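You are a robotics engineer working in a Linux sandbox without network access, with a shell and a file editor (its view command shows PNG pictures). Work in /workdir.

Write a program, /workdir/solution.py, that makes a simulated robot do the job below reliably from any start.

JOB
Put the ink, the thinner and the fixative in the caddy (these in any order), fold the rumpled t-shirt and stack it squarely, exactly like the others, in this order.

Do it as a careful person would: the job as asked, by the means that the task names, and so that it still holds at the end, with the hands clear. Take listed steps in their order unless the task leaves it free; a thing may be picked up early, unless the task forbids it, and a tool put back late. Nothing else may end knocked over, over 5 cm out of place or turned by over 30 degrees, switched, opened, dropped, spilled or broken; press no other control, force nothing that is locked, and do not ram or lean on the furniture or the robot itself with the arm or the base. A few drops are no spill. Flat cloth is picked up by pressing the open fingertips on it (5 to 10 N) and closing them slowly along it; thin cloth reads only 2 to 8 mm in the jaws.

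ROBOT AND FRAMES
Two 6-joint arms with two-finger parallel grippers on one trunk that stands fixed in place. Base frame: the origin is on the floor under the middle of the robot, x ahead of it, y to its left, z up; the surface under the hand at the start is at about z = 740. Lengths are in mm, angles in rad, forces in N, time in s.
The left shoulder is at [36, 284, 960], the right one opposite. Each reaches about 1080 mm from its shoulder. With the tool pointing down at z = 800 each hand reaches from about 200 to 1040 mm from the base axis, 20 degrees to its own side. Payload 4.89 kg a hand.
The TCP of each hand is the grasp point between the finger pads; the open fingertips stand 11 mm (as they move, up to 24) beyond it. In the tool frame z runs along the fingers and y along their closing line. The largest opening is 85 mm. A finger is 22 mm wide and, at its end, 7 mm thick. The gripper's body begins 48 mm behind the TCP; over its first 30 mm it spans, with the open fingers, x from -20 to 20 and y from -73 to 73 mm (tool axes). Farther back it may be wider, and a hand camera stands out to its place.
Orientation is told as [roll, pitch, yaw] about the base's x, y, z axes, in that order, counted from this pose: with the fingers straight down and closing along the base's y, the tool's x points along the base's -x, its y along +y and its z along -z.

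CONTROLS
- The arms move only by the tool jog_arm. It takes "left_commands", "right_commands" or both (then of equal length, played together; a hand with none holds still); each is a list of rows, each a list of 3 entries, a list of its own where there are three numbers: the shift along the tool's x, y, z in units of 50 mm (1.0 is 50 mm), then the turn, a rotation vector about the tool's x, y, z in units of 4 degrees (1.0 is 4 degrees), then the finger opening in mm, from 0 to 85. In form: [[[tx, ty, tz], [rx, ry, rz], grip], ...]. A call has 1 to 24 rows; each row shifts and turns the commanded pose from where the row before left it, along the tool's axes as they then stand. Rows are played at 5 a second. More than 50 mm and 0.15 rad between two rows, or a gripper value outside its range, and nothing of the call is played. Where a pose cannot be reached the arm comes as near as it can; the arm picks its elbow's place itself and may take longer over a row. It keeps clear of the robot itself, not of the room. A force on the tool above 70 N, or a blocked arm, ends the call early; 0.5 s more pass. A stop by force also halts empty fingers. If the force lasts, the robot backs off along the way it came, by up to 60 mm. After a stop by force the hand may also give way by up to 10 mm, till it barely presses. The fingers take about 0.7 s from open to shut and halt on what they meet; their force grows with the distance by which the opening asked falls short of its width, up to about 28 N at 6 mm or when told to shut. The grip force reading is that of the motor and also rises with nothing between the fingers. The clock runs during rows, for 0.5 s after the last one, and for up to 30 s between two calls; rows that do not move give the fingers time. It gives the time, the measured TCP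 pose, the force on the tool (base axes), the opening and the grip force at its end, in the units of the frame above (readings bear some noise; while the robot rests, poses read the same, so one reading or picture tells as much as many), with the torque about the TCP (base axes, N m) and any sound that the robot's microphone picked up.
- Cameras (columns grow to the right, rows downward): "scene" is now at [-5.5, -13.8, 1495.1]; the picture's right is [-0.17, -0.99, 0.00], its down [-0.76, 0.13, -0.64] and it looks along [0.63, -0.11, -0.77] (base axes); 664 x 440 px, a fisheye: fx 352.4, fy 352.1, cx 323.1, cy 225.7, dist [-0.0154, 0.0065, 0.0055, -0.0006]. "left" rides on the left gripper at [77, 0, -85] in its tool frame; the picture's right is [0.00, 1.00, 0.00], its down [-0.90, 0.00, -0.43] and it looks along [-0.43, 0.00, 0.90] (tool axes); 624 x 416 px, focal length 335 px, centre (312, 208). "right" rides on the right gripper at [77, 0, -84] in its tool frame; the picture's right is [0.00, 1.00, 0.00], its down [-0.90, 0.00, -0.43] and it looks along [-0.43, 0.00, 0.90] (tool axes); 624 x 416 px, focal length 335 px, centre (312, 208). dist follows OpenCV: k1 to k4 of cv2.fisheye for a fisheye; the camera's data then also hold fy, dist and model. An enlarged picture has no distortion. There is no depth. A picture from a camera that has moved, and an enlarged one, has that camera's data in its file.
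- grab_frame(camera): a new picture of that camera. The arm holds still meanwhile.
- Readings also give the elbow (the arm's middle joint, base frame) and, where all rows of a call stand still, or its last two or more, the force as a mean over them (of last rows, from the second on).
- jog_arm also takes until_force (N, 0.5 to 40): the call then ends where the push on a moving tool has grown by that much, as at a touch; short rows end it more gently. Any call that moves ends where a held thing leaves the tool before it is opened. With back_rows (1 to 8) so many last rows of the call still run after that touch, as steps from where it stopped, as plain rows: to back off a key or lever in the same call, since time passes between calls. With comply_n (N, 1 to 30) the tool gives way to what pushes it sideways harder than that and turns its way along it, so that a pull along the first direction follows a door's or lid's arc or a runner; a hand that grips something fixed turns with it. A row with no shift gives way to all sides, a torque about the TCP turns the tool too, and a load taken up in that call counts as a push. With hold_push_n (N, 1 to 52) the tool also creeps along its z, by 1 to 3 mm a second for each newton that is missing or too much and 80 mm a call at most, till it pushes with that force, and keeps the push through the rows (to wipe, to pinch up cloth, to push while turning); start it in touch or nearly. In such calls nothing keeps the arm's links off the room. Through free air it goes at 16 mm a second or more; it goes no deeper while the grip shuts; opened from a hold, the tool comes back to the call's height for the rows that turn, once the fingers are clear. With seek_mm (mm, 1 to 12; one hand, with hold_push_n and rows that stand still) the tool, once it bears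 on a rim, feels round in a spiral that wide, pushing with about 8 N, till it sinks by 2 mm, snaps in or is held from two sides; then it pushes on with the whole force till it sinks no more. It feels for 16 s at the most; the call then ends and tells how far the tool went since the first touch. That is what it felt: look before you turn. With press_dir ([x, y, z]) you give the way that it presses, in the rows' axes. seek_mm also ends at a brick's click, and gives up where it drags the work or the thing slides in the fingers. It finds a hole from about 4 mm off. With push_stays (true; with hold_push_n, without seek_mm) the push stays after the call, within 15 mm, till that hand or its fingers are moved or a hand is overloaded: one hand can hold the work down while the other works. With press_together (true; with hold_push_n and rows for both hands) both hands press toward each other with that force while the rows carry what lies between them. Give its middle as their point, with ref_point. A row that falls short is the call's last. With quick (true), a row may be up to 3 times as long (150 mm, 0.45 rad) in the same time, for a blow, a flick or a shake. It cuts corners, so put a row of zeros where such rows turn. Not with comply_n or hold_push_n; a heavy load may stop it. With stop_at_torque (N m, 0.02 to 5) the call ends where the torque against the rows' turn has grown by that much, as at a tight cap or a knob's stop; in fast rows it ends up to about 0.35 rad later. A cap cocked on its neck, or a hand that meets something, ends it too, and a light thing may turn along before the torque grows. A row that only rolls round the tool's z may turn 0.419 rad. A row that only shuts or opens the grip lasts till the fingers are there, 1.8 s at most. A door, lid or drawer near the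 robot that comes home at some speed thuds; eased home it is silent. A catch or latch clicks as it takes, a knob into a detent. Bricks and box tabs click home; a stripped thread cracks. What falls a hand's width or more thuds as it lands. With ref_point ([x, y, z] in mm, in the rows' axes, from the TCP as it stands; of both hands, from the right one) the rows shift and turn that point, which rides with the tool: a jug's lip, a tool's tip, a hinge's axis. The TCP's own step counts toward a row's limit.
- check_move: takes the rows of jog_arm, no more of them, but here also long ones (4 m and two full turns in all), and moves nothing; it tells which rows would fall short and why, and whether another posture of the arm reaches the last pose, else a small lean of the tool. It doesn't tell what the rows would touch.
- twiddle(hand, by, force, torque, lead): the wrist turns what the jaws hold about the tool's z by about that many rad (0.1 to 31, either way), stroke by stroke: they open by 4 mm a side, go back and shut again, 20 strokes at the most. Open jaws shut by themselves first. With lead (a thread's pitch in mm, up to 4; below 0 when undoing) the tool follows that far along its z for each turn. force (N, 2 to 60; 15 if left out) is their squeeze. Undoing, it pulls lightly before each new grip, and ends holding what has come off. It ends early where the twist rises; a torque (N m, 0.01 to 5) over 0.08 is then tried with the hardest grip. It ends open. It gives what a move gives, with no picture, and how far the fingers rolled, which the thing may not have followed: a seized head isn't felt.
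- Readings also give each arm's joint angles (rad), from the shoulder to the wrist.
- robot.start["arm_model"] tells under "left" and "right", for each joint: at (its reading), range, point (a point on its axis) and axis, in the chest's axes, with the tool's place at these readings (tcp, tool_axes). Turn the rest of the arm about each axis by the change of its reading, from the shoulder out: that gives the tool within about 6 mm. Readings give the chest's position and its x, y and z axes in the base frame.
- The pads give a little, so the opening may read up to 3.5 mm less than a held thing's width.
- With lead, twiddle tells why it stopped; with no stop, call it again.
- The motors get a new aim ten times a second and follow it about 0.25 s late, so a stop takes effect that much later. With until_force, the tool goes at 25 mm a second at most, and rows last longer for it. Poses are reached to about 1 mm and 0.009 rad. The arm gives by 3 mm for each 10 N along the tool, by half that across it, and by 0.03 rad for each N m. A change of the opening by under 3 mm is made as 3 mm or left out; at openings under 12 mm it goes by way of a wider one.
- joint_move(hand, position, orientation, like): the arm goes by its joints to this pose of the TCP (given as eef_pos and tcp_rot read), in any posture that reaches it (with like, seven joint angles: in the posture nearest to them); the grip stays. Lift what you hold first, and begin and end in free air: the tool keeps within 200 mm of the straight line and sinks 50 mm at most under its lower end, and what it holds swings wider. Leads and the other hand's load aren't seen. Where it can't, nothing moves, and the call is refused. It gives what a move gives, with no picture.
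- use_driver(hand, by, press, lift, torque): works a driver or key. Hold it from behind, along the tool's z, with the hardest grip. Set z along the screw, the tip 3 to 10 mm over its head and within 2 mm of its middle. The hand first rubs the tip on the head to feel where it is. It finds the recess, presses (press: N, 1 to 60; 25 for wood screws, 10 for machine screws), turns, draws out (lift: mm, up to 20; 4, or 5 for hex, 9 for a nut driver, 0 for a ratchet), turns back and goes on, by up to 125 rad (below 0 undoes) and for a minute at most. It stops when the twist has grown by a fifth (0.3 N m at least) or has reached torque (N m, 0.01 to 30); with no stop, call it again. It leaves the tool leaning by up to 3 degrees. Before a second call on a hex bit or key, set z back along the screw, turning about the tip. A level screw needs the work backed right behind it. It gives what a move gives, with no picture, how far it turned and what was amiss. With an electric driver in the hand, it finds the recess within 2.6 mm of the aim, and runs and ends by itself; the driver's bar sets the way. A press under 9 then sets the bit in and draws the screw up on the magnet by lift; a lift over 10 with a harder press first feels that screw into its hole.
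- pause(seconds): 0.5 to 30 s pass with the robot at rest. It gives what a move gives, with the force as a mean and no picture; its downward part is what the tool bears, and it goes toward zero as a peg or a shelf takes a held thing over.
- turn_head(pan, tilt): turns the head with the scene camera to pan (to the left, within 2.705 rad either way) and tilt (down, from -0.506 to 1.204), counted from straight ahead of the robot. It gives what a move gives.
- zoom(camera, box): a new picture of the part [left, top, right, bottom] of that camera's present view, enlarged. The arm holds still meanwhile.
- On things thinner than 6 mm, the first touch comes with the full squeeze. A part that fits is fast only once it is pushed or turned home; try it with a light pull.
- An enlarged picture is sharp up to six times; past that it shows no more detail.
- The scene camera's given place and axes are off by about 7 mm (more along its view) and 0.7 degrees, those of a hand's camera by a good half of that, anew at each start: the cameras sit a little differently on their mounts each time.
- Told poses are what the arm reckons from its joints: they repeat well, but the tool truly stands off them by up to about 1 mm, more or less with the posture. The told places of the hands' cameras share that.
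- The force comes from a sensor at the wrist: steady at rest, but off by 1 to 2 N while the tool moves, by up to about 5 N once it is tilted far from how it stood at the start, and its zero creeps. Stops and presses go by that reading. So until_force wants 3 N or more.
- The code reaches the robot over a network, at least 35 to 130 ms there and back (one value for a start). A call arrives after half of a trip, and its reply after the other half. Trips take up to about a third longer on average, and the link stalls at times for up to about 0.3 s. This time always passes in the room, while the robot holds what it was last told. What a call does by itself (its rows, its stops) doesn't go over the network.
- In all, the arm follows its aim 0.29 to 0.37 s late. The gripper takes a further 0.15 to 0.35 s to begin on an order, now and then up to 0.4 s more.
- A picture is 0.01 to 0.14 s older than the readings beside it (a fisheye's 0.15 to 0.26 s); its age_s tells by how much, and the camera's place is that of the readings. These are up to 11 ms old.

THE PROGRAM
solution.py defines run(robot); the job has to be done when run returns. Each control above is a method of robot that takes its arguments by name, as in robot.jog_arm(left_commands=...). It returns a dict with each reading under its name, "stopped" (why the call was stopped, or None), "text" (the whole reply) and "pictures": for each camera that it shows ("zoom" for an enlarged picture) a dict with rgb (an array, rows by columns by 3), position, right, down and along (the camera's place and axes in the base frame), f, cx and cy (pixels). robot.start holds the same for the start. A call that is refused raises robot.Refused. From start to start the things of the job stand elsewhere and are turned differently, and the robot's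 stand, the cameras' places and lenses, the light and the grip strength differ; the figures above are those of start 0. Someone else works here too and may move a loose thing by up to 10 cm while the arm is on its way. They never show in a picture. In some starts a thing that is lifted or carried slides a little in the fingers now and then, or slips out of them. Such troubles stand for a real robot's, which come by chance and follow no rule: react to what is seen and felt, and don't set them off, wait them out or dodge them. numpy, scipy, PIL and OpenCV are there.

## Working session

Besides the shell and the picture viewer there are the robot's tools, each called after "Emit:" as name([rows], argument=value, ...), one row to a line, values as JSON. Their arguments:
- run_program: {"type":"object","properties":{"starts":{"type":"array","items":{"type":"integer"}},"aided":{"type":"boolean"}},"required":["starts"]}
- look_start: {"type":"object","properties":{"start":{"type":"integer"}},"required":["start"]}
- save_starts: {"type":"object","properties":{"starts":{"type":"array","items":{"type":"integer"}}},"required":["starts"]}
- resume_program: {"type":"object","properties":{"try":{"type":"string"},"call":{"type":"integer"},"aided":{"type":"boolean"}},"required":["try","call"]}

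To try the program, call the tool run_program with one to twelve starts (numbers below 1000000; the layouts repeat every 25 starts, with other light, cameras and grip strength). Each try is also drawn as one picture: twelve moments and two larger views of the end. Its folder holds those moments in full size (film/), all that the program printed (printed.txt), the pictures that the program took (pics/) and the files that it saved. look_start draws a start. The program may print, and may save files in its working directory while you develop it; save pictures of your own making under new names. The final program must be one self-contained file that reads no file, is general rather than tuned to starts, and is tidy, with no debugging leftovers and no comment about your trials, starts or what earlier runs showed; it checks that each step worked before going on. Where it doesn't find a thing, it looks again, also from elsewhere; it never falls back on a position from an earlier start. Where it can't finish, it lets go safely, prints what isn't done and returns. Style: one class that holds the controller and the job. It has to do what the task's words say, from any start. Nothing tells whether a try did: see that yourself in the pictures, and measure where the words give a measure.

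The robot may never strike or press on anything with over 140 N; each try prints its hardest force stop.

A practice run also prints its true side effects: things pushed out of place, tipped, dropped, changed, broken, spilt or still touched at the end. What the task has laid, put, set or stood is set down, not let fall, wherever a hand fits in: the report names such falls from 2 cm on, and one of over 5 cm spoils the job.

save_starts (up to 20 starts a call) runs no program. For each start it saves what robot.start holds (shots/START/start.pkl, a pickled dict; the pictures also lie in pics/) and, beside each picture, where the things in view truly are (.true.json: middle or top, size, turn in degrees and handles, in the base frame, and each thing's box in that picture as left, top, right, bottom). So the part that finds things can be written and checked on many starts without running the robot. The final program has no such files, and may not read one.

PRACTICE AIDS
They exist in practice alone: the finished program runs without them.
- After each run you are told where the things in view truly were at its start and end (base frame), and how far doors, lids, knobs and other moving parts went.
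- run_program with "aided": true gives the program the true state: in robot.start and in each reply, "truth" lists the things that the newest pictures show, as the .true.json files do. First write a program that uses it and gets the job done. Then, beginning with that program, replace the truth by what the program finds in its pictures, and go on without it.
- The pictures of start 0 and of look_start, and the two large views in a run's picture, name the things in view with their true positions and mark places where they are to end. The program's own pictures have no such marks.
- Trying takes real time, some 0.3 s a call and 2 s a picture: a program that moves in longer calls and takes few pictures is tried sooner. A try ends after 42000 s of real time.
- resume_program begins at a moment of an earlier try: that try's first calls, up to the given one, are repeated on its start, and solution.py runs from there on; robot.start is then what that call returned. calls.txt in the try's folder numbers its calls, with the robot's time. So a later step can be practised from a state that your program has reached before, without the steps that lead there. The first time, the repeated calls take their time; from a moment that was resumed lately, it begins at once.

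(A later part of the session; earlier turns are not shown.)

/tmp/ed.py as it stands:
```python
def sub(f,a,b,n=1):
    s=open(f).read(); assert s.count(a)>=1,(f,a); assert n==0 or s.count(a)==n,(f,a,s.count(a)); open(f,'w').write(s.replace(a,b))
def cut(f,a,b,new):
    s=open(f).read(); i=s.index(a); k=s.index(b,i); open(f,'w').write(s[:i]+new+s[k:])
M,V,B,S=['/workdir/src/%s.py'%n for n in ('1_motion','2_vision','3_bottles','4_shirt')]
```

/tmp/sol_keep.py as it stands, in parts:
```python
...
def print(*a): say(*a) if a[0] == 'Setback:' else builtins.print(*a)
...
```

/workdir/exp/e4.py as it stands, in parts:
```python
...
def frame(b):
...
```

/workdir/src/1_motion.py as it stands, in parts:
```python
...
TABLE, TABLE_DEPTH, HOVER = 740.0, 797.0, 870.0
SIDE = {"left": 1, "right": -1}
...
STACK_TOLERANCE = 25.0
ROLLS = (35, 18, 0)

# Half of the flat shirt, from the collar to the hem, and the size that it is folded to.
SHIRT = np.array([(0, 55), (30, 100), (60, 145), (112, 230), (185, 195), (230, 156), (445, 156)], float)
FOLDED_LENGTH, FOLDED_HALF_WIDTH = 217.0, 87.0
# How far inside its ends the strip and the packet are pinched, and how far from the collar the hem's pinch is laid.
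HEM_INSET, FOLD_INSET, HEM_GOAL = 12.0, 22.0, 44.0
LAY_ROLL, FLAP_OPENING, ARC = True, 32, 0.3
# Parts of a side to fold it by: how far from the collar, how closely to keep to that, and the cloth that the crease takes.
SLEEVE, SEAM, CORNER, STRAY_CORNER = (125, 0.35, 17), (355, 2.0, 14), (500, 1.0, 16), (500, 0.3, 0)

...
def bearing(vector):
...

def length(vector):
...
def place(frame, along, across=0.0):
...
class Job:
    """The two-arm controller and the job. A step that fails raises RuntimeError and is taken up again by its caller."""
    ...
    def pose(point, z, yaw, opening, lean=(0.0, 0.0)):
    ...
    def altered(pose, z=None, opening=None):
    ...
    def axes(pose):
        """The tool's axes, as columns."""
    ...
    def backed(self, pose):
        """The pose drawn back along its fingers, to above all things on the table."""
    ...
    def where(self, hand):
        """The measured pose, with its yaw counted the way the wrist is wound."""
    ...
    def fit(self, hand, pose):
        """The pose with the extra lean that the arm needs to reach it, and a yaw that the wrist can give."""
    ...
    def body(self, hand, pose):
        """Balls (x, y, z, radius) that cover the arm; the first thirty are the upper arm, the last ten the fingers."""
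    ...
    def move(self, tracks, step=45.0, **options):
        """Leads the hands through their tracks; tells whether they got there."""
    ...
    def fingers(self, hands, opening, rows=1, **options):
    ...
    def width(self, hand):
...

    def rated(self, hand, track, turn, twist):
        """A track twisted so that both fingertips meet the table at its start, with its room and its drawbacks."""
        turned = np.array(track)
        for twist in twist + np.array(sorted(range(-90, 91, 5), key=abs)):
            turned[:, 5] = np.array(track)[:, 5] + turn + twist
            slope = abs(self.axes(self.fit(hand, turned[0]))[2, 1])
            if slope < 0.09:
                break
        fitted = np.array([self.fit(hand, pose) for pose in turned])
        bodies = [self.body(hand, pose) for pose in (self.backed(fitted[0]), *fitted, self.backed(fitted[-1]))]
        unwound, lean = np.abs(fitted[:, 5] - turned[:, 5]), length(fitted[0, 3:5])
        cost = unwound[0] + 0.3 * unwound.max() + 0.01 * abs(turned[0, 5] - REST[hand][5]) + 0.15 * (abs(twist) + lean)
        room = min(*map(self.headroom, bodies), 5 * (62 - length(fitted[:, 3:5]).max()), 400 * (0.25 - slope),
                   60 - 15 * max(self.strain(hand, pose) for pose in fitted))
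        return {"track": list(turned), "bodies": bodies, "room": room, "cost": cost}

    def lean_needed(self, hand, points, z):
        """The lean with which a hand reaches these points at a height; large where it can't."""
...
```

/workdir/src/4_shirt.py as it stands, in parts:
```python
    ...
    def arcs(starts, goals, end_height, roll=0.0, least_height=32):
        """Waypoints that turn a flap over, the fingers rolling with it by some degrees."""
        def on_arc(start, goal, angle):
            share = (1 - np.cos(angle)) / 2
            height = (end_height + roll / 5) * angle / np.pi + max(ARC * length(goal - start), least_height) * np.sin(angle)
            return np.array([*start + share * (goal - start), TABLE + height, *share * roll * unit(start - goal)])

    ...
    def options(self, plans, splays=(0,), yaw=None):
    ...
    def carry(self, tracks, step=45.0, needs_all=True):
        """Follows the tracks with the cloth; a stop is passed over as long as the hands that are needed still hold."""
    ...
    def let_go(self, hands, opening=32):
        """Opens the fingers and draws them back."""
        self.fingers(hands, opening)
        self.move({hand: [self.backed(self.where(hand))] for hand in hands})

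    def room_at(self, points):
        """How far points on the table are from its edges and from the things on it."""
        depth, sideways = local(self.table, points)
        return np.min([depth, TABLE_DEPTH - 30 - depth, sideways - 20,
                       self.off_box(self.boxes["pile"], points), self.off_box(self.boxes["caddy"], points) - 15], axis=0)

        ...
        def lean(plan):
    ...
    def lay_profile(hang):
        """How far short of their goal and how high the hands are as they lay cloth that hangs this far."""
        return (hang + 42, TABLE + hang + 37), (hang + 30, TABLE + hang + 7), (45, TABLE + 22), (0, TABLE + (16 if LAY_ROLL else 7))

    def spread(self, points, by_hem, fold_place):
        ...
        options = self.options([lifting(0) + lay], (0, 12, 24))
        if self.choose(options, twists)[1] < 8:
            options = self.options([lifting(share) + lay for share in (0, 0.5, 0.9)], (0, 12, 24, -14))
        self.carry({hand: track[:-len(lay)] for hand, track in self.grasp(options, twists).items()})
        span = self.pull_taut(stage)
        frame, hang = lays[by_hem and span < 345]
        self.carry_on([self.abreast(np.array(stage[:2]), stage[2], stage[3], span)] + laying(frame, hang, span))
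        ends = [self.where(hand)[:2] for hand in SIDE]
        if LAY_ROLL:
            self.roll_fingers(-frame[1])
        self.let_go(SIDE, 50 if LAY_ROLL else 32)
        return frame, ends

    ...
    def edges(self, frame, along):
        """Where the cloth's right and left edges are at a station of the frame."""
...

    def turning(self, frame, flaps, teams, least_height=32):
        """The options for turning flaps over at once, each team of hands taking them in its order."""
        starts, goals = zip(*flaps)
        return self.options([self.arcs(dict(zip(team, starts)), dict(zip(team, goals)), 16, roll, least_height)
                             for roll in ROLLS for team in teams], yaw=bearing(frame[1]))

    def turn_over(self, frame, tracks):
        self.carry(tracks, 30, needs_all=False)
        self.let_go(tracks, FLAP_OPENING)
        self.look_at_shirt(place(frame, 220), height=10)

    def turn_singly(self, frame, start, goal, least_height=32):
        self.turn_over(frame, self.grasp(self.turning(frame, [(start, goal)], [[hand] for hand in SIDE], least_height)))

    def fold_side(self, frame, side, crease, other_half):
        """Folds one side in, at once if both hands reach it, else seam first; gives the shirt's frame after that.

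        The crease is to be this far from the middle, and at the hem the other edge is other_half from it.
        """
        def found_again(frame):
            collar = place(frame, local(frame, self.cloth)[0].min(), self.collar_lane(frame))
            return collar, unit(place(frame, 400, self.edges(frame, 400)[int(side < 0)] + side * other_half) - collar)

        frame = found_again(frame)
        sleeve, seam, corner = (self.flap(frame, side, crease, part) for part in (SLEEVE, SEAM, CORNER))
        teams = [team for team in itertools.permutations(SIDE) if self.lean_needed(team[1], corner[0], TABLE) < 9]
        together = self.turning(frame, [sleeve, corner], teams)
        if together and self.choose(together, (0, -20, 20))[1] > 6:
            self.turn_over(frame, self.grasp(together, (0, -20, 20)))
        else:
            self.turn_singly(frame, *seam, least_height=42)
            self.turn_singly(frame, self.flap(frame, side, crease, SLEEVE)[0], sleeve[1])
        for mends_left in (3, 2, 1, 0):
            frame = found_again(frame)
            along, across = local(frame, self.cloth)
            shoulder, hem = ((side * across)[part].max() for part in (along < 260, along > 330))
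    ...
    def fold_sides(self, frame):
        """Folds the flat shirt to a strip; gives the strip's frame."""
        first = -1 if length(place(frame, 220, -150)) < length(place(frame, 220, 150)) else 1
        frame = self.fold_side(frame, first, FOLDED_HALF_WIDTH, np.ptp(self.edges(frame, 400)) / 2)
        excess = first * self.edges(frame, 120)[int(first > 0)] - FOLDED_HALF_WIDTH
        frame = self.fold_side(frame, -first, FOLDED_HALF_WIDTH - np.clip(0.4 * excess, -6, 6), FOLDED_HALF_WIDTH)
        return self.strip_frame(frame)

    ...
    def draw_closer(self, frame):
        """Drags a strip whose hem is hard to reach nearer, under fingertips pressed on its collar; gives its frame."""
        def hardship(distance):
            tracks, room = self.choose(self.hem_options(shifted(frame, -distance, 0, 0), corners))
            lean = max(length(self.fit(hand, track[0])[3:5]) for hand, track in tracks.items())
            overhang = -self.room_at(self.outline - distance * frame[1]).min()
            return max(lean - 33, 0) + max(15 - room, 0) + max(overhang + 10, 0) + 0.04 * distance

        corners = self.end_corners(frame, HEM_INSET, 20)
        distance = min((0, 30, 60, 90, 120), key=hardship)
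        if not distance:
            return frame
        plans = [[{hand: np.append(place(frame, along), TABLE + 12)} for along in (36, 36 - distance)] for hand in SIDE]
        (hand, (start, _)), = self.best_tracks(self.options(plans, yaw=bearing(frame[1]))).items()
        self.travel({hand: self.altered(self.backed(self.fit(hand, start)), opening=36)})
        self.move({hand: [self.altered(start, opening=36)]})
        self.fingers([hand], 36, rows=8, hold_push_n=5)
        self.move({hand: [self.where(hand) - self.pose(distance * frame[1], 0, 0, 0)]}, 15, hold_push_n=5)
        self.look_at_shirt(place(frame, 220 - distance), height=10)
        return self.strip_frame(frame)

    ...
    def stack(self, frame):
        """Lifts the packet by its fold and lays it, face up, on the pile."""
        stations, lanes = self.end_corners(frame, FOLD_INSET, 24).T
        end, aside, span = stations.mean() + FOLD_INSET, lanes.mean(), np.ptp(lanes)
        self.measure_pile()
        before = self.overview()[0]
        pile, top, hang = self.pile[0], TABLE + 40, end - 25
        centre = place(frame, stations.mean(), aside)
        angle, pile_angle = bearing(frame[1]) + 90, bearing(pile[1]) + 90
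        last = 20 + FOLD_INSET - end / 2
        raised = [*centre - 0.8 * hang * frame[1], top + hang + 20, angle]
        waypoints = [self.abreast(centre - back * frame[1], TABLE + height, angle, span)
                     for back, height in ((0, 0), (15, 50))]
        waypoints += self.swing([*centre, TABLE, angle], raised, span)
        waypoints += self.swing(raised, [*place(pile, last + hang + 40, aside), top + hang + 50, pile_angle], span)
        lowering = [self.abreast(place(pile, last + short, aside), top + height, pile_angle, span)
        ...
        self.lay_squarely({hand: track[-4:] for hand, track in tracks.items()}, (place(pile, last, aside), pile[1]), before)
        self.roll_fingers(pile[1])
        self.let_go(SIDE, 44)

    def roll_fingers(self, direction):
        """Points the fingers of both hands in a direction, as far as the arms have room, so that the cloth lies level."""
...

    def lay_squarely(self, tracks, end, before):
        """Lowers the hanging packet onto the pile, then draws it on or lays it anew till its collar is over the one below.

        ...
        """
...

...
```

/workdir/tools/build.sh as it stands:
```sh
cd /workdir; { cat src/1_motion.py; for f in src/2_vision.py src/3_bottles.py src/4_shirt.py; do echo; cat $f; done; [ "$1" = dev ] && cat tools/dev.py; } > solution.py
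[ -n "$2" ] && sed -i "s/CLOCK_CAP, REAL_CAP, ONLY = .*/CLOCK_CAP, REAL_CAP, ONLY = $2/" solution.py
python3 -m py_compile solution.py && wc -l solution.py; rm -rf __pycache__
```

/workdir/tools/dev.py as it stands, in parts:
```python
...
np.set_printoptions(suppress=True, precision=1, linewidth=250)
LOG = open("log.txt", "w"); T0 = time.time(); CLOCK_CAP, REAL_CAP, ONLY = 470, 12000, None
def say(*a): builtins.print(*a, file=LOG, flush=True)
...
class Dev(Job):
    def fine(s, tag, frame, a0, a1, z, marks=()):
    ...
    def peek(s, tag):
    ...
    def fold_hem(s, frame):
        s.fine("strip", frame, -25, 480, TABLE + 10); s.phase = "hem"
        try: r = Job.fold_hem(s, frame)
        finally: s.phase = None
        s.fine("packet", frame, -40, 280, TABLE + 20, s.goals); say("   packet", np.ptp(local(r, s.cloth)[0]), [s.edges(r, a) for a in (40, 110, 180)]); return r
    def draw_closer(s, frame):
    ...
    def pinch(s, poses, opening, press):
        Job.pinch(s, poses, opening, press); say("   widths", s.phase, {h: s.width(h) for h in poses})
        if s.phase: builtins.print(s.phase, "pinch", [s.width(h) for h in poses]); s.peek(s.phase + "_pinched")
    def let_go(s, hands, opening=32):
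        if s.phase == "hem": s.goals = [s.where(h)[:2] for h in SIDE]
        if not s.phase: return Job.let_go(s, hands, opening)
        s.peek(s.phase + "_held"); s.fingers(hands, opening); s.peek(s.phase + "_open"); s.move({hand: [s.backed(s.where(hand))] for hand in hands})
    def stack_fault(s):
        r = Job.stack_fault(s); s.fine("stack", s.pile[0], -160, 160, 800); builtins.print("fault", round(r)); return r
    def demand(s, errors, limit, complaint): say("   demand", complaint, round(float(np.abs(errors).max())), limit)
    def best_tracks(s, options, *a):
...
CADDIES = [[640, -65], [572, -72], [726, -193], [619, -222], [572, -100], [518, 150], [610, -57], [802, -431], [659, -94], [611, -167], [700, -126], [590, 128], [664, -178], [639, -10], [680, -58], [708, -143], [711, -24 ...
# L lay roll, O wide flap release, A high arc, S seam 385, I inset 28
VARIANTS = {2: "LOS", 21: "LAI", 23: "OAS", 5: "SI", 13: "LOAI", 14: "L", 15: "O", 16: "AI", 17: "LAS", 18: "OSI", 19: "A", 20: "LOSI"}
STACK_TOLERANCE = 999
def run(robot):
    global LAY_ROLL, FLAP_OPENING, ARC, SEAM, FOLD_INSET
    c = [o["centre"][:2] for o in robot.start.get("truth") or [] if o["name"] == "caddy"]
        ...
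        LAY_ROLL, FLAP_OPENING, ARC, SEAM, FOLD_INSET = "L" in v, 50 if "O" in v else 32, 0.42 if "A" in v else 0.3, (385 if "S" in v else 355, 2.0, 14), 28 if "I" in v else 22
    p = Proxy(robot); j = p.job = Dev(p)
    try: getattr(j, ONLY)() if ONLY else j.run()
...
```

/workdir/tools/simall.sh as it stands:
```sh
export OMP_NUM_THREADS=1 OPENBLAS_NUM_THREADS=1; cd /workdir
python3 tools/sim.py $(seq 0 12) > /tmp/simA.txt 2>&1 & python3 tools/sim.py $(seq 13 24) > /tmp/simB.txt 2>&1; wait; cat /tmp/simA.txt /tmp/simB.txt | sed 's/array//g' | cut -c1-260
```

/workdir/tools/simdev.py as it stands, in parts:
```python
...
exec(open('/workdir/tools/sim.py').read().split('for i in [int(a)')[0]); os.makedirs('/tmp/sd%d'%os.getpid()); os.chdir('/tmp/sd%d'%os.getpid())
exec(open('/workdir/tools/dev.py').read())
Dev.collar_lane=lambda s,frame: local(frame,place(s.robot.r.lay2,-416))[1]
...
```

View /workdir/view/a.png

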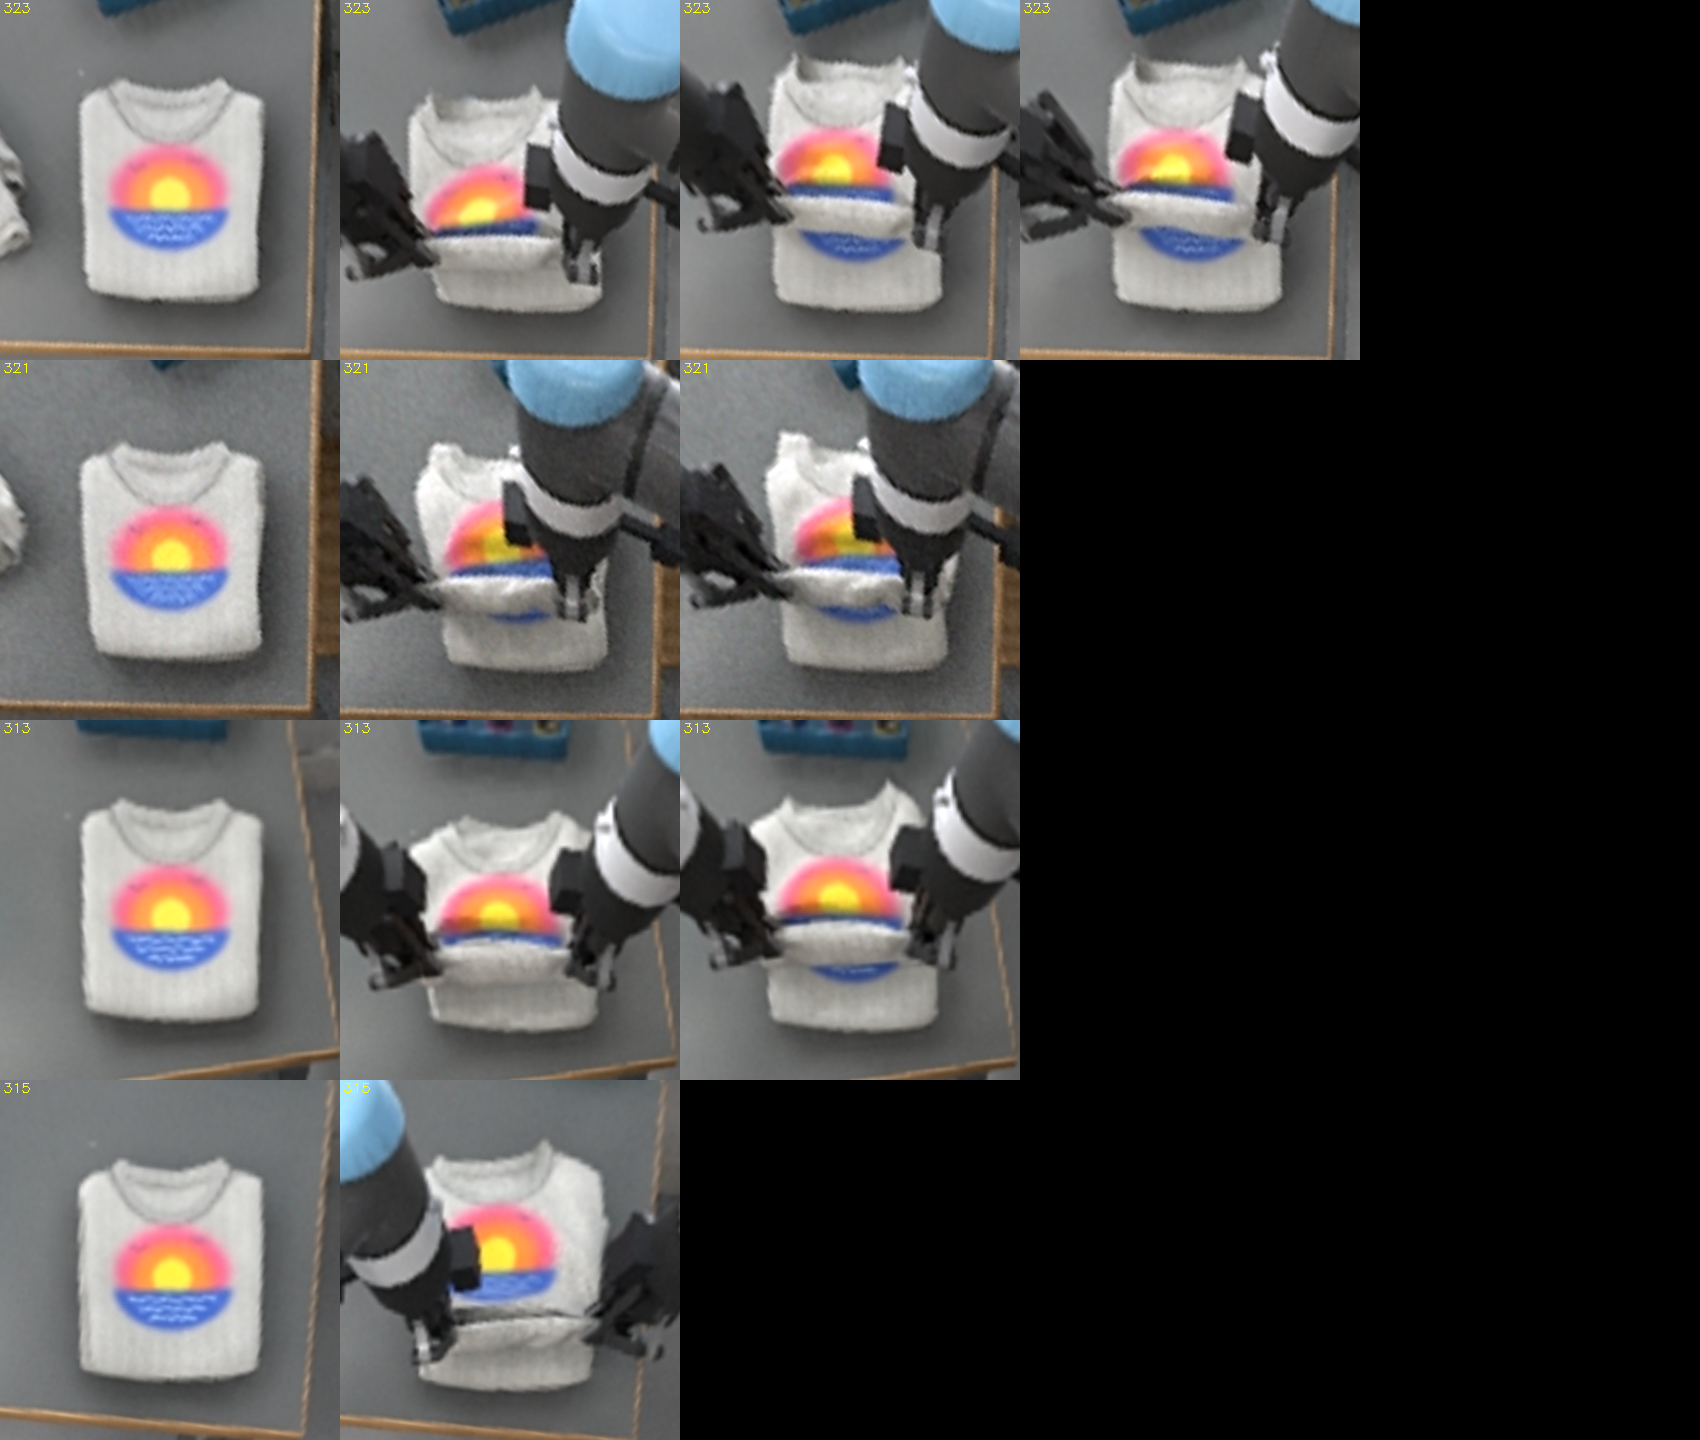

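```bash
cd /workdir; cp -r src /tmp/src_022; cat > /tmp/e23.py <<'EOF'
exec(open('/tmp/ed.py').read())
sub(M,"""HEM_INSET, FOLD_INSET, HEM_GOAL = 12.0, 22.0, 44.0
LAY_ROLL, FLAP_OPENING, ARC = True, 32, 0.3
""","""HEM_INSET, FOLD_INSET, HEM_GOAL = 12.0, 22.0, 46.0
BRUSH, PAIR_SLOPE = 40, 0.09
""")
sub(M,"217.0, 87.0","217.0, 88.0")
sub(M,"(355, 2.0, 14)","(385, 2.0, 14)")
sub(M,"ROLLS = (35, 18, 0)\n","ROLLS = (35, 18, 0)\nLEVEL = 0.09\n")
cut(M,"    def rated(self","        fitted = np.array([self.fit(hand, pose) for pose in turned])",'''    def slope(self, hand, pose):
        """How steep the fingers' closing line is once the arm has leant to reach a pose."""
        return abs(self.axes(self.fit(hand, pose))[2, 1])

    def rated(self, hand, track, turn, twist):
        """A track twisted so that both fingertips meet the table at its start, with its room and its drawbacks.

        Cloth that is turned over ends as its mirror image, so a slant pinch is twisted the other way by the end.
        """
        for twist in twist + np.array(sorted(range(-90, 91, 5), key=abs)):
            slope = self.slope(hand, track[0] + self.pose((0, 0), 0, turn + twist, 0))
            if slope < LEVEL:
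                break
        turned = np.array(track)
        turned[:, 5] += turn + np.linspace(twist, -twist if abs(twist) <= 60 else twist, len(track))
''')
sub(S,"max(ARC * length(goal - start), least_height)","max(0.36 * length(goal - start), least_height)")
sub(S,"(0, TABLE + (16 if LAY_ROLL else 7))","(0, TABLE + 16)")
sub(S,"""        if LAY_ROLL:
            self.roll_fingers(-frame[1])
        self.let_go(SIDE, 50 if LAY_ROLL else 32)
""","""        self.brush_off(-frame[1], 50)
""")
sub(S,"self.let_go(tracks, FLAP_OPENING)","self.let_go(tracks, 50)")
cut(S,"        self.roll_fingers(pile[1])","    def lay_squarely","        self.brush_off(pile[1], 44)\n\n")
sub(S,"    def room_at(self, points):",'''    def brush_off(self, direction, opening):
        """Lets go of a cloth that lies in a direction from both hands.

        As far as the arms have room, the fingers first point along the cloth, then open and brush its end flat.
        """
        for roll, stroke in itertools.product((30, 18, 0), (BRUSH, 0)):
            steps = [self.pose(-shift * direction, 0, 0, 0, roll * direction) for shift in (0, stroke)]
            stages = [{hand: self.fit(hand, self.where(hand) + step) for hand in SIDE} for step in steps]
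            stages.append({hand: self.fit(hand, self.backed(pose)) for hand, pose in stages[1].items()})
            headroom = min(self.headroom(self.body(hand, poses[hand])) for poses in stages for hand in SIDE)
            if min(*map(self.clearance, stages), 2 * headroom) > 25:
                self.carry({hand: [pose] for hand, pose in stages[0].items()})
                self.fingers(SIDE, opening)
                self.move({hand: [self.altered(pose, opening=opening)] for hand, pose in stages[1].items()}, 15)
                break
        self.let_go(SIDE, opening)

    def room_at(self, points):''')
sub(S,'''        self.fingers(hands, opening)
        self.move({hand: [self.backed(self.where(hand))] for hand in hands})''','''        if any(self.opening[hand] != opening for hand in hands):
            self.fingers(hands, opening)
        self.move({hand: [self.backed(self.where(hand))] for hand in hands})''')
cut(S,"    def turning(self","    def turn_over",'''    def turning(self, frame, flaps, teams, least_height=32):
        """The options for turning flaps over at once, each team of hands taking them in its order.

        A hand that must lean to reach its flap leans along the shirt if that will do, so as to pinch squarely.
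        """
        def leant(hand, track):
            leans = (self.pose((0, 0), 0, 0, 0, lean * frame[1]) for lean in range(0, 36, 5))
            return np.array(track) + next((lean for lean in leans if self.slope(hand, track[0] + lean) < LEVEL), 0)

        starts, goals = zip(*flaps)
        plans = [self.arcs(dict(zip(team, starts)), dict(zip(team, goals)), 16, roll, least_height)
                 for roll in ROLLS for team in teams]
        return [{hand: leant(hand, track) for hand, track in tracks.items()}
                for tracks in self.options(plans, yaw=bearing(frame[1]))]

''')
sub(S,'''        teams = [team for team in itertools.permutations(SIDE) if self.lean_needed(team[1], corner[0], TABLE) < 9]
        together = self.turning(frame, [sleeve, corner], teams)
''','''        together = [tracks for tracks in self.turning(frame, [sleeve, corner], list(itertools.permutations(SIDE)))
                    if all(self.slope(hand, track[0]) < PAIR_SLOPE for hand, track in tracks.items())]
''')
sub(S,'''        excess = first * self.edges''','''        self.demand(np.ptp(self.edges(frame, 400)) - SHIRT[-1, 1] - FOLDED_HALF_WIDTH, 30, "the first side is rolled up")
        excess = first * self.edges''')
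sub(S,"np.append(place(frame, along), TABLE + 12)","np.append(place(frame, along), TABLE)")
sub(S,'''        self.move({hand: [self.altered(start, opening=36)]})
        self.fingers([hand], 36, rows=8, hold_push_n=5)
''','''        self.move({hand: [self.altered(start, z, 36) for z in (TABLE + 30, TABLE + 1)]})
        self.fingers([hand], 36, rows=4, hold_push_n=6)
''')
sub(S,"15, hold_push_n=5)","15, hold_push_n=6)")
D='/workdir/tools/dev.py'
cut(D,"# L lay roll","STACK_TOLERANCE",'''# W brush, T twisted two-hand side; keyed by layout and by the scene camera's place
VARIANTS = {}
''')
cut(D,"    global LAY_ROLL","    p = Proxy",'''    global BRUSH, PAIR_SLOPE
    c = [o["centre"][:2] for o in robot.start.get("truth") or [] if o["name"] == "caddy"]
    if c:
        key = round(float(robot.start["pictures"]["scene"]["f"]), 2)
        layout = int(np.argmin(length(np.array(CADDIES) - c[0]))); v = VARIANTS.get(key, VARIANTS.get(layout, "WT")); builtins.print("layout", layout, v); say("layout", layout, v)
        BRUSH, PAIR_SLOPE = 40 if "W" in v else 0, 0.45 if "T" in v else 0.09
''')
sub(D,'''s.peek(s.phase + "_held"); s.fingers(hands, opening); s.peek(s.phase + "_open"); s.move({hand: [s.backed(s.where(hand))] for hand in hands})''','''Job.let_go(s, hands, opening)''')
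sub(D,'''; s.peek(s.phase + "_pinched")''','')
EOF
python3 /tmp/e23.py; bash tools/build.sh dev
cat > /tmp/plan.py <<'EOF'
import sys,re,glob,os
for d,i in [a.split(':') for a in sys.argv[1:]]:
    L=open(f'{d}/log{i}.txt').read().split('\n'); out=[]
    for k,l in enumerate(L):
        if l.startswith('   room'):
            nxt=next(x for x in L[k:] if '/pinch ' in x or 'draw_closer n' in x); tag=nxt.split()[3].replace('fold_sides/fold_side/','').replace('flatten/lay_again/','').replace('/grasp/pinch','')
            A=[[int(float(x)) for x in a.split(',')] for a in re.findall(r'array\(\[([^\]]*)\]',l)]
            out.append('%s r%s '%(tag,l.split()[1])+' '.join('%s(%d,%d)lean(%d,%d)yaw%d>%d'%(h[0],*a[:2],*a[3:5],a[5],b[5]) for h,a,b in zip(re.findall(r"'(\w+)'",l),A[::2],A[1::2])))
    print(i,[l for l in L if 'fold_place' in l][0].strip()); print('\n'.join('    '+o for o in out if not o.startswith(('put','stow','pick'))))
EOF
export OMP_NUM_THREADS=1 OPENBLAS_NUM_THREADS=1; (python3 tools/simdev.py 2 5 11 > /tmp/o1.txt 2>&1 &  python3 tools/simdev.py 21 23 0 > /tmp/o2.txt 2>&1; wait); cat /tmp/o1.txt /tmp/o2.txt | grep -v "demand\|pinch\|packet" | cut -c1-100; python3 /tmp/plan.py $(cat /tmp/o1.txt /tmp/o2.txt | awk '/ gap /{print $5":"$1}')
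```

```text
1615 solution.py
layout 2 WT
   slid [-28.  10.] [array([628., 248., 741.])]
fault 6
end 348 32
2 done gap 72 /tmp/sd5921
layout 5 WT
fault 4
end 312 56
5 done gap 27 /tmp/sd5921
layout 11 WT
fault 4
end 308 80
11 done gap 29 /tmp/sd5921
layout 21 WT
   slid [-29.   8.] [array([616., 139., 741.])]
fault 2
end 334 31
21 done gap 13 /tmp/sd5922
layout 23 WT
fault 2
end 316 56
23 done gap 38 /tmp/sd5922
layout 0 WT
fault 4
end 298 76
0 done gap 50 /tmp/sd5922
2 fold_place (([620., 252.]), ([ 0.9, -0.3]))
    fetch r25 r(660,-75)lean(0,0)yaw-1>44
    fetch r25 r(846,-30)lean(0,0)yaw44>44
    fetch r25 r(733,32)lean(0,0)yaw44>44
    fetch r41 r(874,-211)lean(0,0)yaw88>88
    spread r38 l(896,-87)lean(0,0)yaw-44>-145 r(843,-433)lean(0,0)yaw-99>-90
    spread r44 l(721,254)lean(0,0)yaw-90>-110 r(722,-37)lean(0,0)yaw-90>-110
    turn_singly r49 l(932,-18)lean(0,0)yaw-20>-20
    turn_singly r25 l(685,11)lean(0,0)yaw-20>-20
    turn_singly r42 l(1034,255)lean(5,-2)yaw-20>-20
    turn_singly r49 l(809,411)lean(0,0)yaw-20>-20
    fold_hem/draw_closer r60 l(656,238)lean(0,0)yaw-20>-20
    fold_hem r31 l(1024,176)lean(-8,-21)yaw-65>-155 r(976,47)lean(8,21)yaw60>80
    stack r49 l(814,256)lean(-6,-17)yaw-109>-132 r(768,127)lean(6,17)yaw71>48
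5 fold_place (([396., 462.]), ([ 1. , -0.3]))
    spread r25 l(661,118)lean(0,0)yaw24>24
    spread r25 l(716,173)lean(0,0)yaw24>24
    spread r25 l(628,-91)lean(0,0)yaw24>24
    spread r40 l(757,75)lean(0,0)yaw-50>-90 r(900,-96)lean(0,0)yaw130>90
    spread r19 l(441,581)lean(0,0)yaw-90>-105 r(440,287)lean(0,0)yaw-90>-105
    grasp/pinch r26 l(456,223)lean(0,0)yaw-35>-20 r(784,207)lean(10,-3)yaw-15>-40
    turn_singly r49 l(808,501)lean(0,0)yaw-15>-15
    turn_singly r49 l(570,639)lean(0,0)yaw-15>-15
    fold_hem r41 l(835,417)lean(-6,-21)yaw-105>-106 r(798,281)lean(6,21)yaw75>74
    stack r40 l(618,478)lean(-5,-17)yaw-105>-92 r(583,345)lean(5,17)yaw-105>-92
11 fold_place (([368., 434.]), ([ 1. , -0.2]))
    spread r25 l(401,95)lean(0,0)yaw-98>-38
    spread r25 l(434,4)lean(0,0)yaw-53>-38
    spread r25 l(346,45)lean(0,0)yaw-38>-38
    spread r53 l(780,-34)lean(0,0)yaw-75>-100 r(837,-250)lean(0,0)yaw105>80
    spread r24 l(555,600)lean(0,0)yaw-100>-100 r(504,310)lean(0,0)yaw80>80
    grasp/pinch r44 l(450,201)lean(0,0)yaw-10>-35 r(776,215)lean(5,-1)yaw-10>-35
    turn_singly r49 l(775,510)lean(0,0)yaw-10>-10
    turn_singly r49 l(528,625)lean(0,0)yaw-10>-10
    fold_hem r42 l(810,429)lean(-4,-22)yaw-100>-101 r(785,290)lean(4,22)yaw80>79
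    stack r41 l(589,470)lean(-3,-18)yaw-100>-91 r(566,334)lean(3,18)yaw-100>-91
21 fold_place (([606., 140.]), ([ 1. , -0.3]))
    fetch r25 r(712,-130)lean(0,0)yaw75>75
    fetch r25 r(888,-79)lean(0,0)yaw75>75
    fetch r25 r(738,58)lean(0,0)yaw75>75
    fetch r47 r(886,-234)lean(0,0)yaw92>92
    spread r16 l(820,-181)lean(0,0)yaw-51>-105 r(940,-444)lean(0,0)yaw-106>-50
    spread r37 l(692,146)lean(0,0)yaw-90>-105 r(692,-145)lean(0,0)yaw-90>-105
    grasp/pinch r10 l(671,-100)lean(0,0)yaw-15>-40 r(996,-113)lean(10,-3)yaw-15>-40
    turn_singly r36 l(1020,182)lean(0,0)yaw-15>-15
    turn_singly r49 l(782,316)lean(0,0)yaw-15>-15
    fold_hem/draw_closer r60 l(645,131)lean(0,0)yaw-15>-15
    fold_hem r35 l(1018,103)lean(-6,-21)yaw-65>-144 r(981,-32)lean(6,21)yaw70>81
    stack r60 l(800,163)lean(-4,-18)yaw-103>-133 r(769,33)lean(4,18)yaw77>47
23 fold_place (([550.,  84.]), ([ 1. , -0.2]))
    fetch r25 r(742,-215)lean(0,0)yaw67>67
    fetch r25 r(641,-88)lean(0,0)yaw67>67
    fetch r25 r(860,-220)lean(0,0)yaw67>67
    fetch r43 r(822,-303)lean(0,0)yaw91>91
    spread r16 l(763,-235)lean(0,0)yaw-59>-100 r(871,-513)lean(0,0)yaw-109>-50
    spread r46 l(664,146)lean(0,0)yaw-90>-100 r(664,-147)lean(0,0)yaw-90>-100
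    grasp/pinch r27 l(634,-151)lean(0,0)yaw-30>-15 r(959,-134)lean(0,0)yaw-10>-35
    turn_singly r46 l(957,161)lean(0,0)yaw-10>-10
    turn_singly r49 l(708,273)lean(0,0)yaw-10>-10
    fold_hem r37 l(992,78)lean(-4,-22)yaw-75>-125 r(968,-60)lean(4,22)yaw80>80
    stack r60 l(771,117)lean(-3,-18)yaw-99>-134 r(750,-16)lean(3,18)yaw81>46
0 fold_place (([354., 350.]), ([ 1. , -0.3]))
    spread r25 r(559,-50)lean(0,0)yaw45>90
    spread r25 r(441,18)lean(0,0)yaw90>90
    spread r25 r(454,107)lean(0,0)yaw90>90
    spread r41 l(817,64)lean(0,0)yaw-82>-110 r(846,-158)lean(0,0)yaw98>70
    spread r40 l(576,542)lean(0,0)yaw-110>-105 r(477,268)lean(0,0)yaw70>75
    grasp/pinch r51 l(416,109)lean(0,0)yaw-15>-40 r(742,95)lean(0,0)yaw-15>-40
    turn_singly r49 l(766,390)lean(0,0)yaw-15>-15
    turn_singly r49 l(528,526)lean(0,0)yaw-15>-15
    fold_hem r38 l(793,305)lean(-6,-21)yaw-105>-106 r(758,170)lean(6,21)yaw75>74
    stack r60 l(577,364)lean(-4,-17)yaw-104>-88 r(544,234)lean(4,17)yaw76>92
```

```bash
cd /workdir; python3 - <<'EOF'
exec(open('/tmp/ed.py').read())
D='/workdir/tools/dev.py'
sub(M,"BRUSH, PAIR_SLOPE = 40, 0.09\n","BRUSH = 40\n")
sub(S,"< PAIR_SLOPE","< LEVEL")
cut(D,"# W brush","def run(robot)","")
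cut(D,"    global BRUSH","    p = Proxy",'''    c = [o["centre"][:2] for o in robot.start.get("truth") or [] if o["name"] == "caddy"]
    if c: say("layout", int(np.argmin(length(np.array(CADDIES) - c[0]))))
''')
sub(D,'''round(float(np.abs(errors).max())), limit)''','''round(float(np.abs(errors).max())), limit); Job.demand(s, errors, limit, complaint)''')
sub(D,"470, 12000, None","900, 8000, None")
sub(D,'''        try: r = Job.fold_hem(s, frame)
        finally: s.phase = None
        s.fine("packet", frame, -40, 280, TABLE + 20, s.goals);''','''        s.goals = ()
        try: r = Job.fold_hem(s, frame)
        finally: s.phase = None; s.fine("packet", frame, -40, 280, TABLE + 20, s.goals)
       ''')
sub(D,'''builtins.print(s.phase, "pinch", [s.width(h) for h in poses])''','''pass''')
EOF
bash tools/build.sh dev; bash tools/simall.sh
```

```text
1609 solution.py
   visible 0.77 pile [ 384. -141.] offset [-28.   2.] lean [  1. -18. -88.] [-1. 18. 92.]
0 done ones 2 calls 140 pics 43 clock 298.2 held 84 gap 50 lean 30 cpu 21 lay1 (([789., 309.]), -20) lay2 (([756., 242.]), -15) bot [-1.0, 48.0, -51.0] [-67.9  -3.9]
   visible 0.83 pile [ 350. -118.] offset [-26.   2.] lean [  1. -18. -88.] [-1. 18. 92.]
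1 done ones 2 calls 140 pics 43 clock 299.0 held 83 gap 44 lean 22 cpu 21 lay1 (([816., 281.]), -20) lay2 (([769., 201.]), -15) bot [-51.0, -1.0, 49.0] [-67.9  -3.9]
   slid [-28.  10.] [([628., 248., 741.])]
   visible 0.06 pile [515.  28.] offset [-27. -11.] lean [ -12.  -13. -132.] [12. 13. 48.]
2 done ones 4 calls 170 pics 52 clock 348.2 held 90 gap 72 lean 44 cpu 31 lay1 (([998., 111.]), 0) lay2 (([982., 120.]), -20) bot [51.0, -49.0, 1.0] [-67.8  -2.9]
   visible 0.72 pile [ 389. -192.] offset [-28.   8.] lean [ -0. -18. -91.] [ 0. 18. 89.]
3 done ones 2 calls 140 pics 43 clock 291.8 held 84 gap 32 lean 30 cpu 21 lay1 (([732., 156.]), -30) lay2 (([714.,  86.]), -30) bot [-1.0, -51.0, 49.0] [-67.8  -4.1]
   visible 0.81 pile [ 351. -141.] offset [-27.   2.] lean [  0. -18. -90.] [-1. 17. 90.]
4 done ones 2 calls 140 pics 43 clock 297.6 held 84 gap 43 lean 22 cpu 20 lay1 (([802., 238.]), -20) lay2 (([772., 166.]), -20) bot [49.0, -1.0, -51.0] [-67.   -3.8]
   visible 0.69 pile [409. -93.] offset [-29.   0.] lean [ -1. -18. -92.] [  1.  18. -92.]
5 done ones 2 calls 142 pics 43 clock 311.6 held 85 gap 25 lean 37 cpu 25 lay1 (([718., 436.]), 0) lay2 (([797., 354.]), -15) bot [1.0, 51.0, -49.0] [-68.3  -3.8]
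   visible 0.92 pile [345. -69.] offset [-26.   0.] lean [ -0. -18. -90.] [-0. 18. 90.]
6 done ones 2 calls 140 pics 43 clock 299.4 held 83 gap 45 lean 22 cpu 20 lay1 (([788., 308.]), -10) lay2 (([755., 243.]), -15) bot [-51.0, -1.0, 49.0] [-67.9  -2.7]
   visible 0.21 pile [ 492. -387.] offset [-31.  15.] lean [  1. -18. -87.] [-1. 18. 93.]
7 done ones 2 calls 150 pics 46 clock 304.0 held 88 gap 31 lean 30 cpu 22 lay1 (([788., -42.]), -30) lay2 (([827.,  16.]), -30) bot [-1.0, 49.0, -51.0] [-67.4  -5. ]
   visible 0.82 pile [ 399. -123.] offset [-28.   2.] lean [  0. -18. -89.] [-0. 18. 91.]
8 done ones 2 calls 140 pics 43 clock 293.4 held 83 gap 54 lean 30 cpu 19 lay1 (([774., 279.]), -20) lay2 (([770., 200.]), -15) bot [-51.0, -1.0, 49.0] [-68.3  -3.8]
   visible 0.77 pile [ 353. -160.] offset [-27.   3.] lean [  0. -18. -89.] [-2. 17. 91.]
9 done ones 2 calls 140 pics 43 clock 293.6 held 84 gap 50 lean 22 cpu 20 lay1 (([760., 210.]), -20) lay2 (([759., 119.]), -25) bot [-1.0, 49.0, -51.0] [-67.9  -3.5]
   visible 0.93 pile [401. -61.] offset [-28.  -0.] lean [  0. -18. -90.] [ 0. 18. 90.]
10 done ones 2 calls 140 pics 43 clock 297.2 held 83 gap 44 lean 30 cpu 20 lay1 (([746., 266.]), -20) lay2 (([759., 208.]), -20) bot [48.0, -51.0, -2.0] [-68.1  -3.6]
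   visible 0.71 pile [ 387. -161.] offset [-28.   3.] lean [ -0. -18. -91.] [  0.  18. -91.]
11 done ones 2 calls 141 pics 43 clock 308.2 held 85 gap 27 lean 33 cpu 23 lay1 (([802., 406.]), -10) lay2 (([778., 362.]), -10) bot [-50.0, 50.0, 0.0] [-68.1  -4.4]
   visible 0.78 pile [ 369. -160.] offset [-27.   3.] lean [  0. -18. -90.] [-0. 18. 90.]
12 done ones 2 calls 140 pics 43 clock 290.8 held 84 gap 51 lean 30 cpu 20 lay1 (([774., 197.]), -30) lay2 (([744., 151.]), -20) bot [49.0, -51.0, -1.0] [-69.   -4.1]
   visible 0.89 pile [407.   3.] offset [-28.  -1.] lean [ -3. -18. -99.] [ 3. 18. 81.]
13 done ones 2 calls 140 pics 43 clock 303.6 held 84 gap 73 lean 29 cpu 23 lay1 (([788., 364.]), -10) lay2 (([787., 265.]), -20) bot [1.0, -49.0, 51.0] [-68.2  -3.4]
   visible 0.74 pile [ 400. -170.] offset [-28.   3.] lean [ -0. -18. -90.] [-0. 18. 90.]
14 done ones 2 calls 140 pics 43 clock 301.2 held 84 gap 40 lean 30 cpu 21 lay1 (([760., 335.]), -10) lay2 (([756., 256.]), -15) bot [1.0, 51.0, -48.0] [-68.1  -3.8]
   visible 0.81 pile [398. -94.] offset [-28.   2.] lean [  2. -18. -85.] [-2. 18. 95.]
15 done ones 2 calls 140 pics 43 clock 297.6 held 83 gap 56 lean 30 cpu 21 lay1 (([746., 251.]), -20) lay2 (([759., 181.]), -20) bot [-51.0, 49.0, -1.0] [-67.8  -3.7]
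   visible 0.59 pile [ 410. -240.] offset [-29.  10.] lean [ -0. -18. -90.] [-0. 18. 90.]
16 done ones 2 calls 140 pics 43 clock 289.0 held 85 gap 63 lean 30 cpu 19 lay1 (([719., 113.]), -30) lay2 (([743.,  72.]), -30) bot [49.0, -51.0, -1.0] [-67.9  -3.8]
   visible 0.67 pile [ 402. -206.] offset [-28.   9.] lean [  0. -18. -90.] [ 0. 18. 90.]
17 done ones 2 calls 140 pics 43 clock 302.0 held 84 gap 67 lean 30 cpu 20 lay1 (([773., 280.]), -20) lay2 (([769., 200.]), -15) bot [-51.0, -1.0, 49.0] [-68.2  -3.6]
   visible 0.97 pile [336.  19.] offset [-26.   1.] lean [  0. -18. -89.] [-0. 18. 91.]
18 done ones 2 calls 140 pics 43 clock 304.0 held 84 gap 38 lean 22 cpu 23 lay1 (([788., 322.]), -10) lay2 (([787., 277.]), -20) bot [-5.0, -55.0, 45.0] [-67.9  -3.8]
   visible 0.67 pile [ 392. -210.] offset [-28.   5.] lean [  0. -18. -90.] [ 0. 18. 90.]
19 done ones 2 calls 140 pics 43 clock 289.6 held 84 gap 59 lean 30 cpu 20 lay1 (([690., 141.]), -30) lay2 (([728.,  86.]), -30) bot [49.0, -1.0, -51.0] [-67.5  -3.3]
   visible 0.69 pile [ 457. -212.] offset [-30.   8.] lean [ -1. -18. -92.] [ 1. 18. 88.]
20 done ones 2 calls 142 pics 43 clock 293.2 held 84 gap 50 lean 30 cpu 21 lay1 (([760., 140.]), -30) lay2 (([827.,  44.]), -30) bot [49.0, -1.0, -51.0] [-67.5  -4.1]
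   slid [-29.   8.] [([616., 139., 741.])]
   visible 0.40 pile [487. -82.] offset [-28.  -8.] lean [ -12.  -13. -133.] [12. 13. 47.]
21 done ones 2 calls 160 pics 49 clock 333.8 held 85 gap 13 lean 43 cpu 29 lay1 (([970.,   1.]), 0) lay2 (([980.,  40.]), -15) bot [49.0, -1.0, -51.0] [-67.   -3.5]
      worst ('fold_sides/fold_side/grasp/travel/move', 23, 24, [([ 668., -101.,  871.]), ([ 952., -110.,  870.])])
   visible 0.94 pile [370. -60.] offset [-27.  -0.] lean [ -0. -18. -90.] [-0. 18. 90.]
22 done ones 2 calls 140 pics 43 clock 294.0 held 83 gap 52 lean 30 cpu 20 lay1 (([788., 265.]), -20) lay2 (([730., 208.]), -20) bot [49.0, -51.0, -1.0] [-68.1  -3.7]
   visible 0.66 pile [ 420. -150.] offset [-28.  -5.] lean [ -12.  -13. -134.] [13. 13. 46.]
23 done ones 2 calls 153 pics 46 clock 316.0 held 85 gap 38 lean 28 cpu 25 lay1 (([942.,   1.]), 0) lay2 (([959.,  11.]), -10) bot [-1.0, -52.0, 49.0] [-67.2  -3.5]
   visible 0.80 pile [ 343. -136.] offset [-26.   3.] lean [  1. -18. -86.] [-2. 17. 94.]
24 done ones 2 calls 140 pics 43 clock 290.4 held 84 gap 50 lean 30 cpu 20 lay1 (([774., 211.]), -20) lay2 (([731., 133.]), -25) bot [49.0, -51.0, -1.0] [-67.8  -3.7]
```

```bash
cd /workdir; cp solution.py runs/sol_023.py; cp -r src /tmp/src_023
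```

```text
(no output)
```

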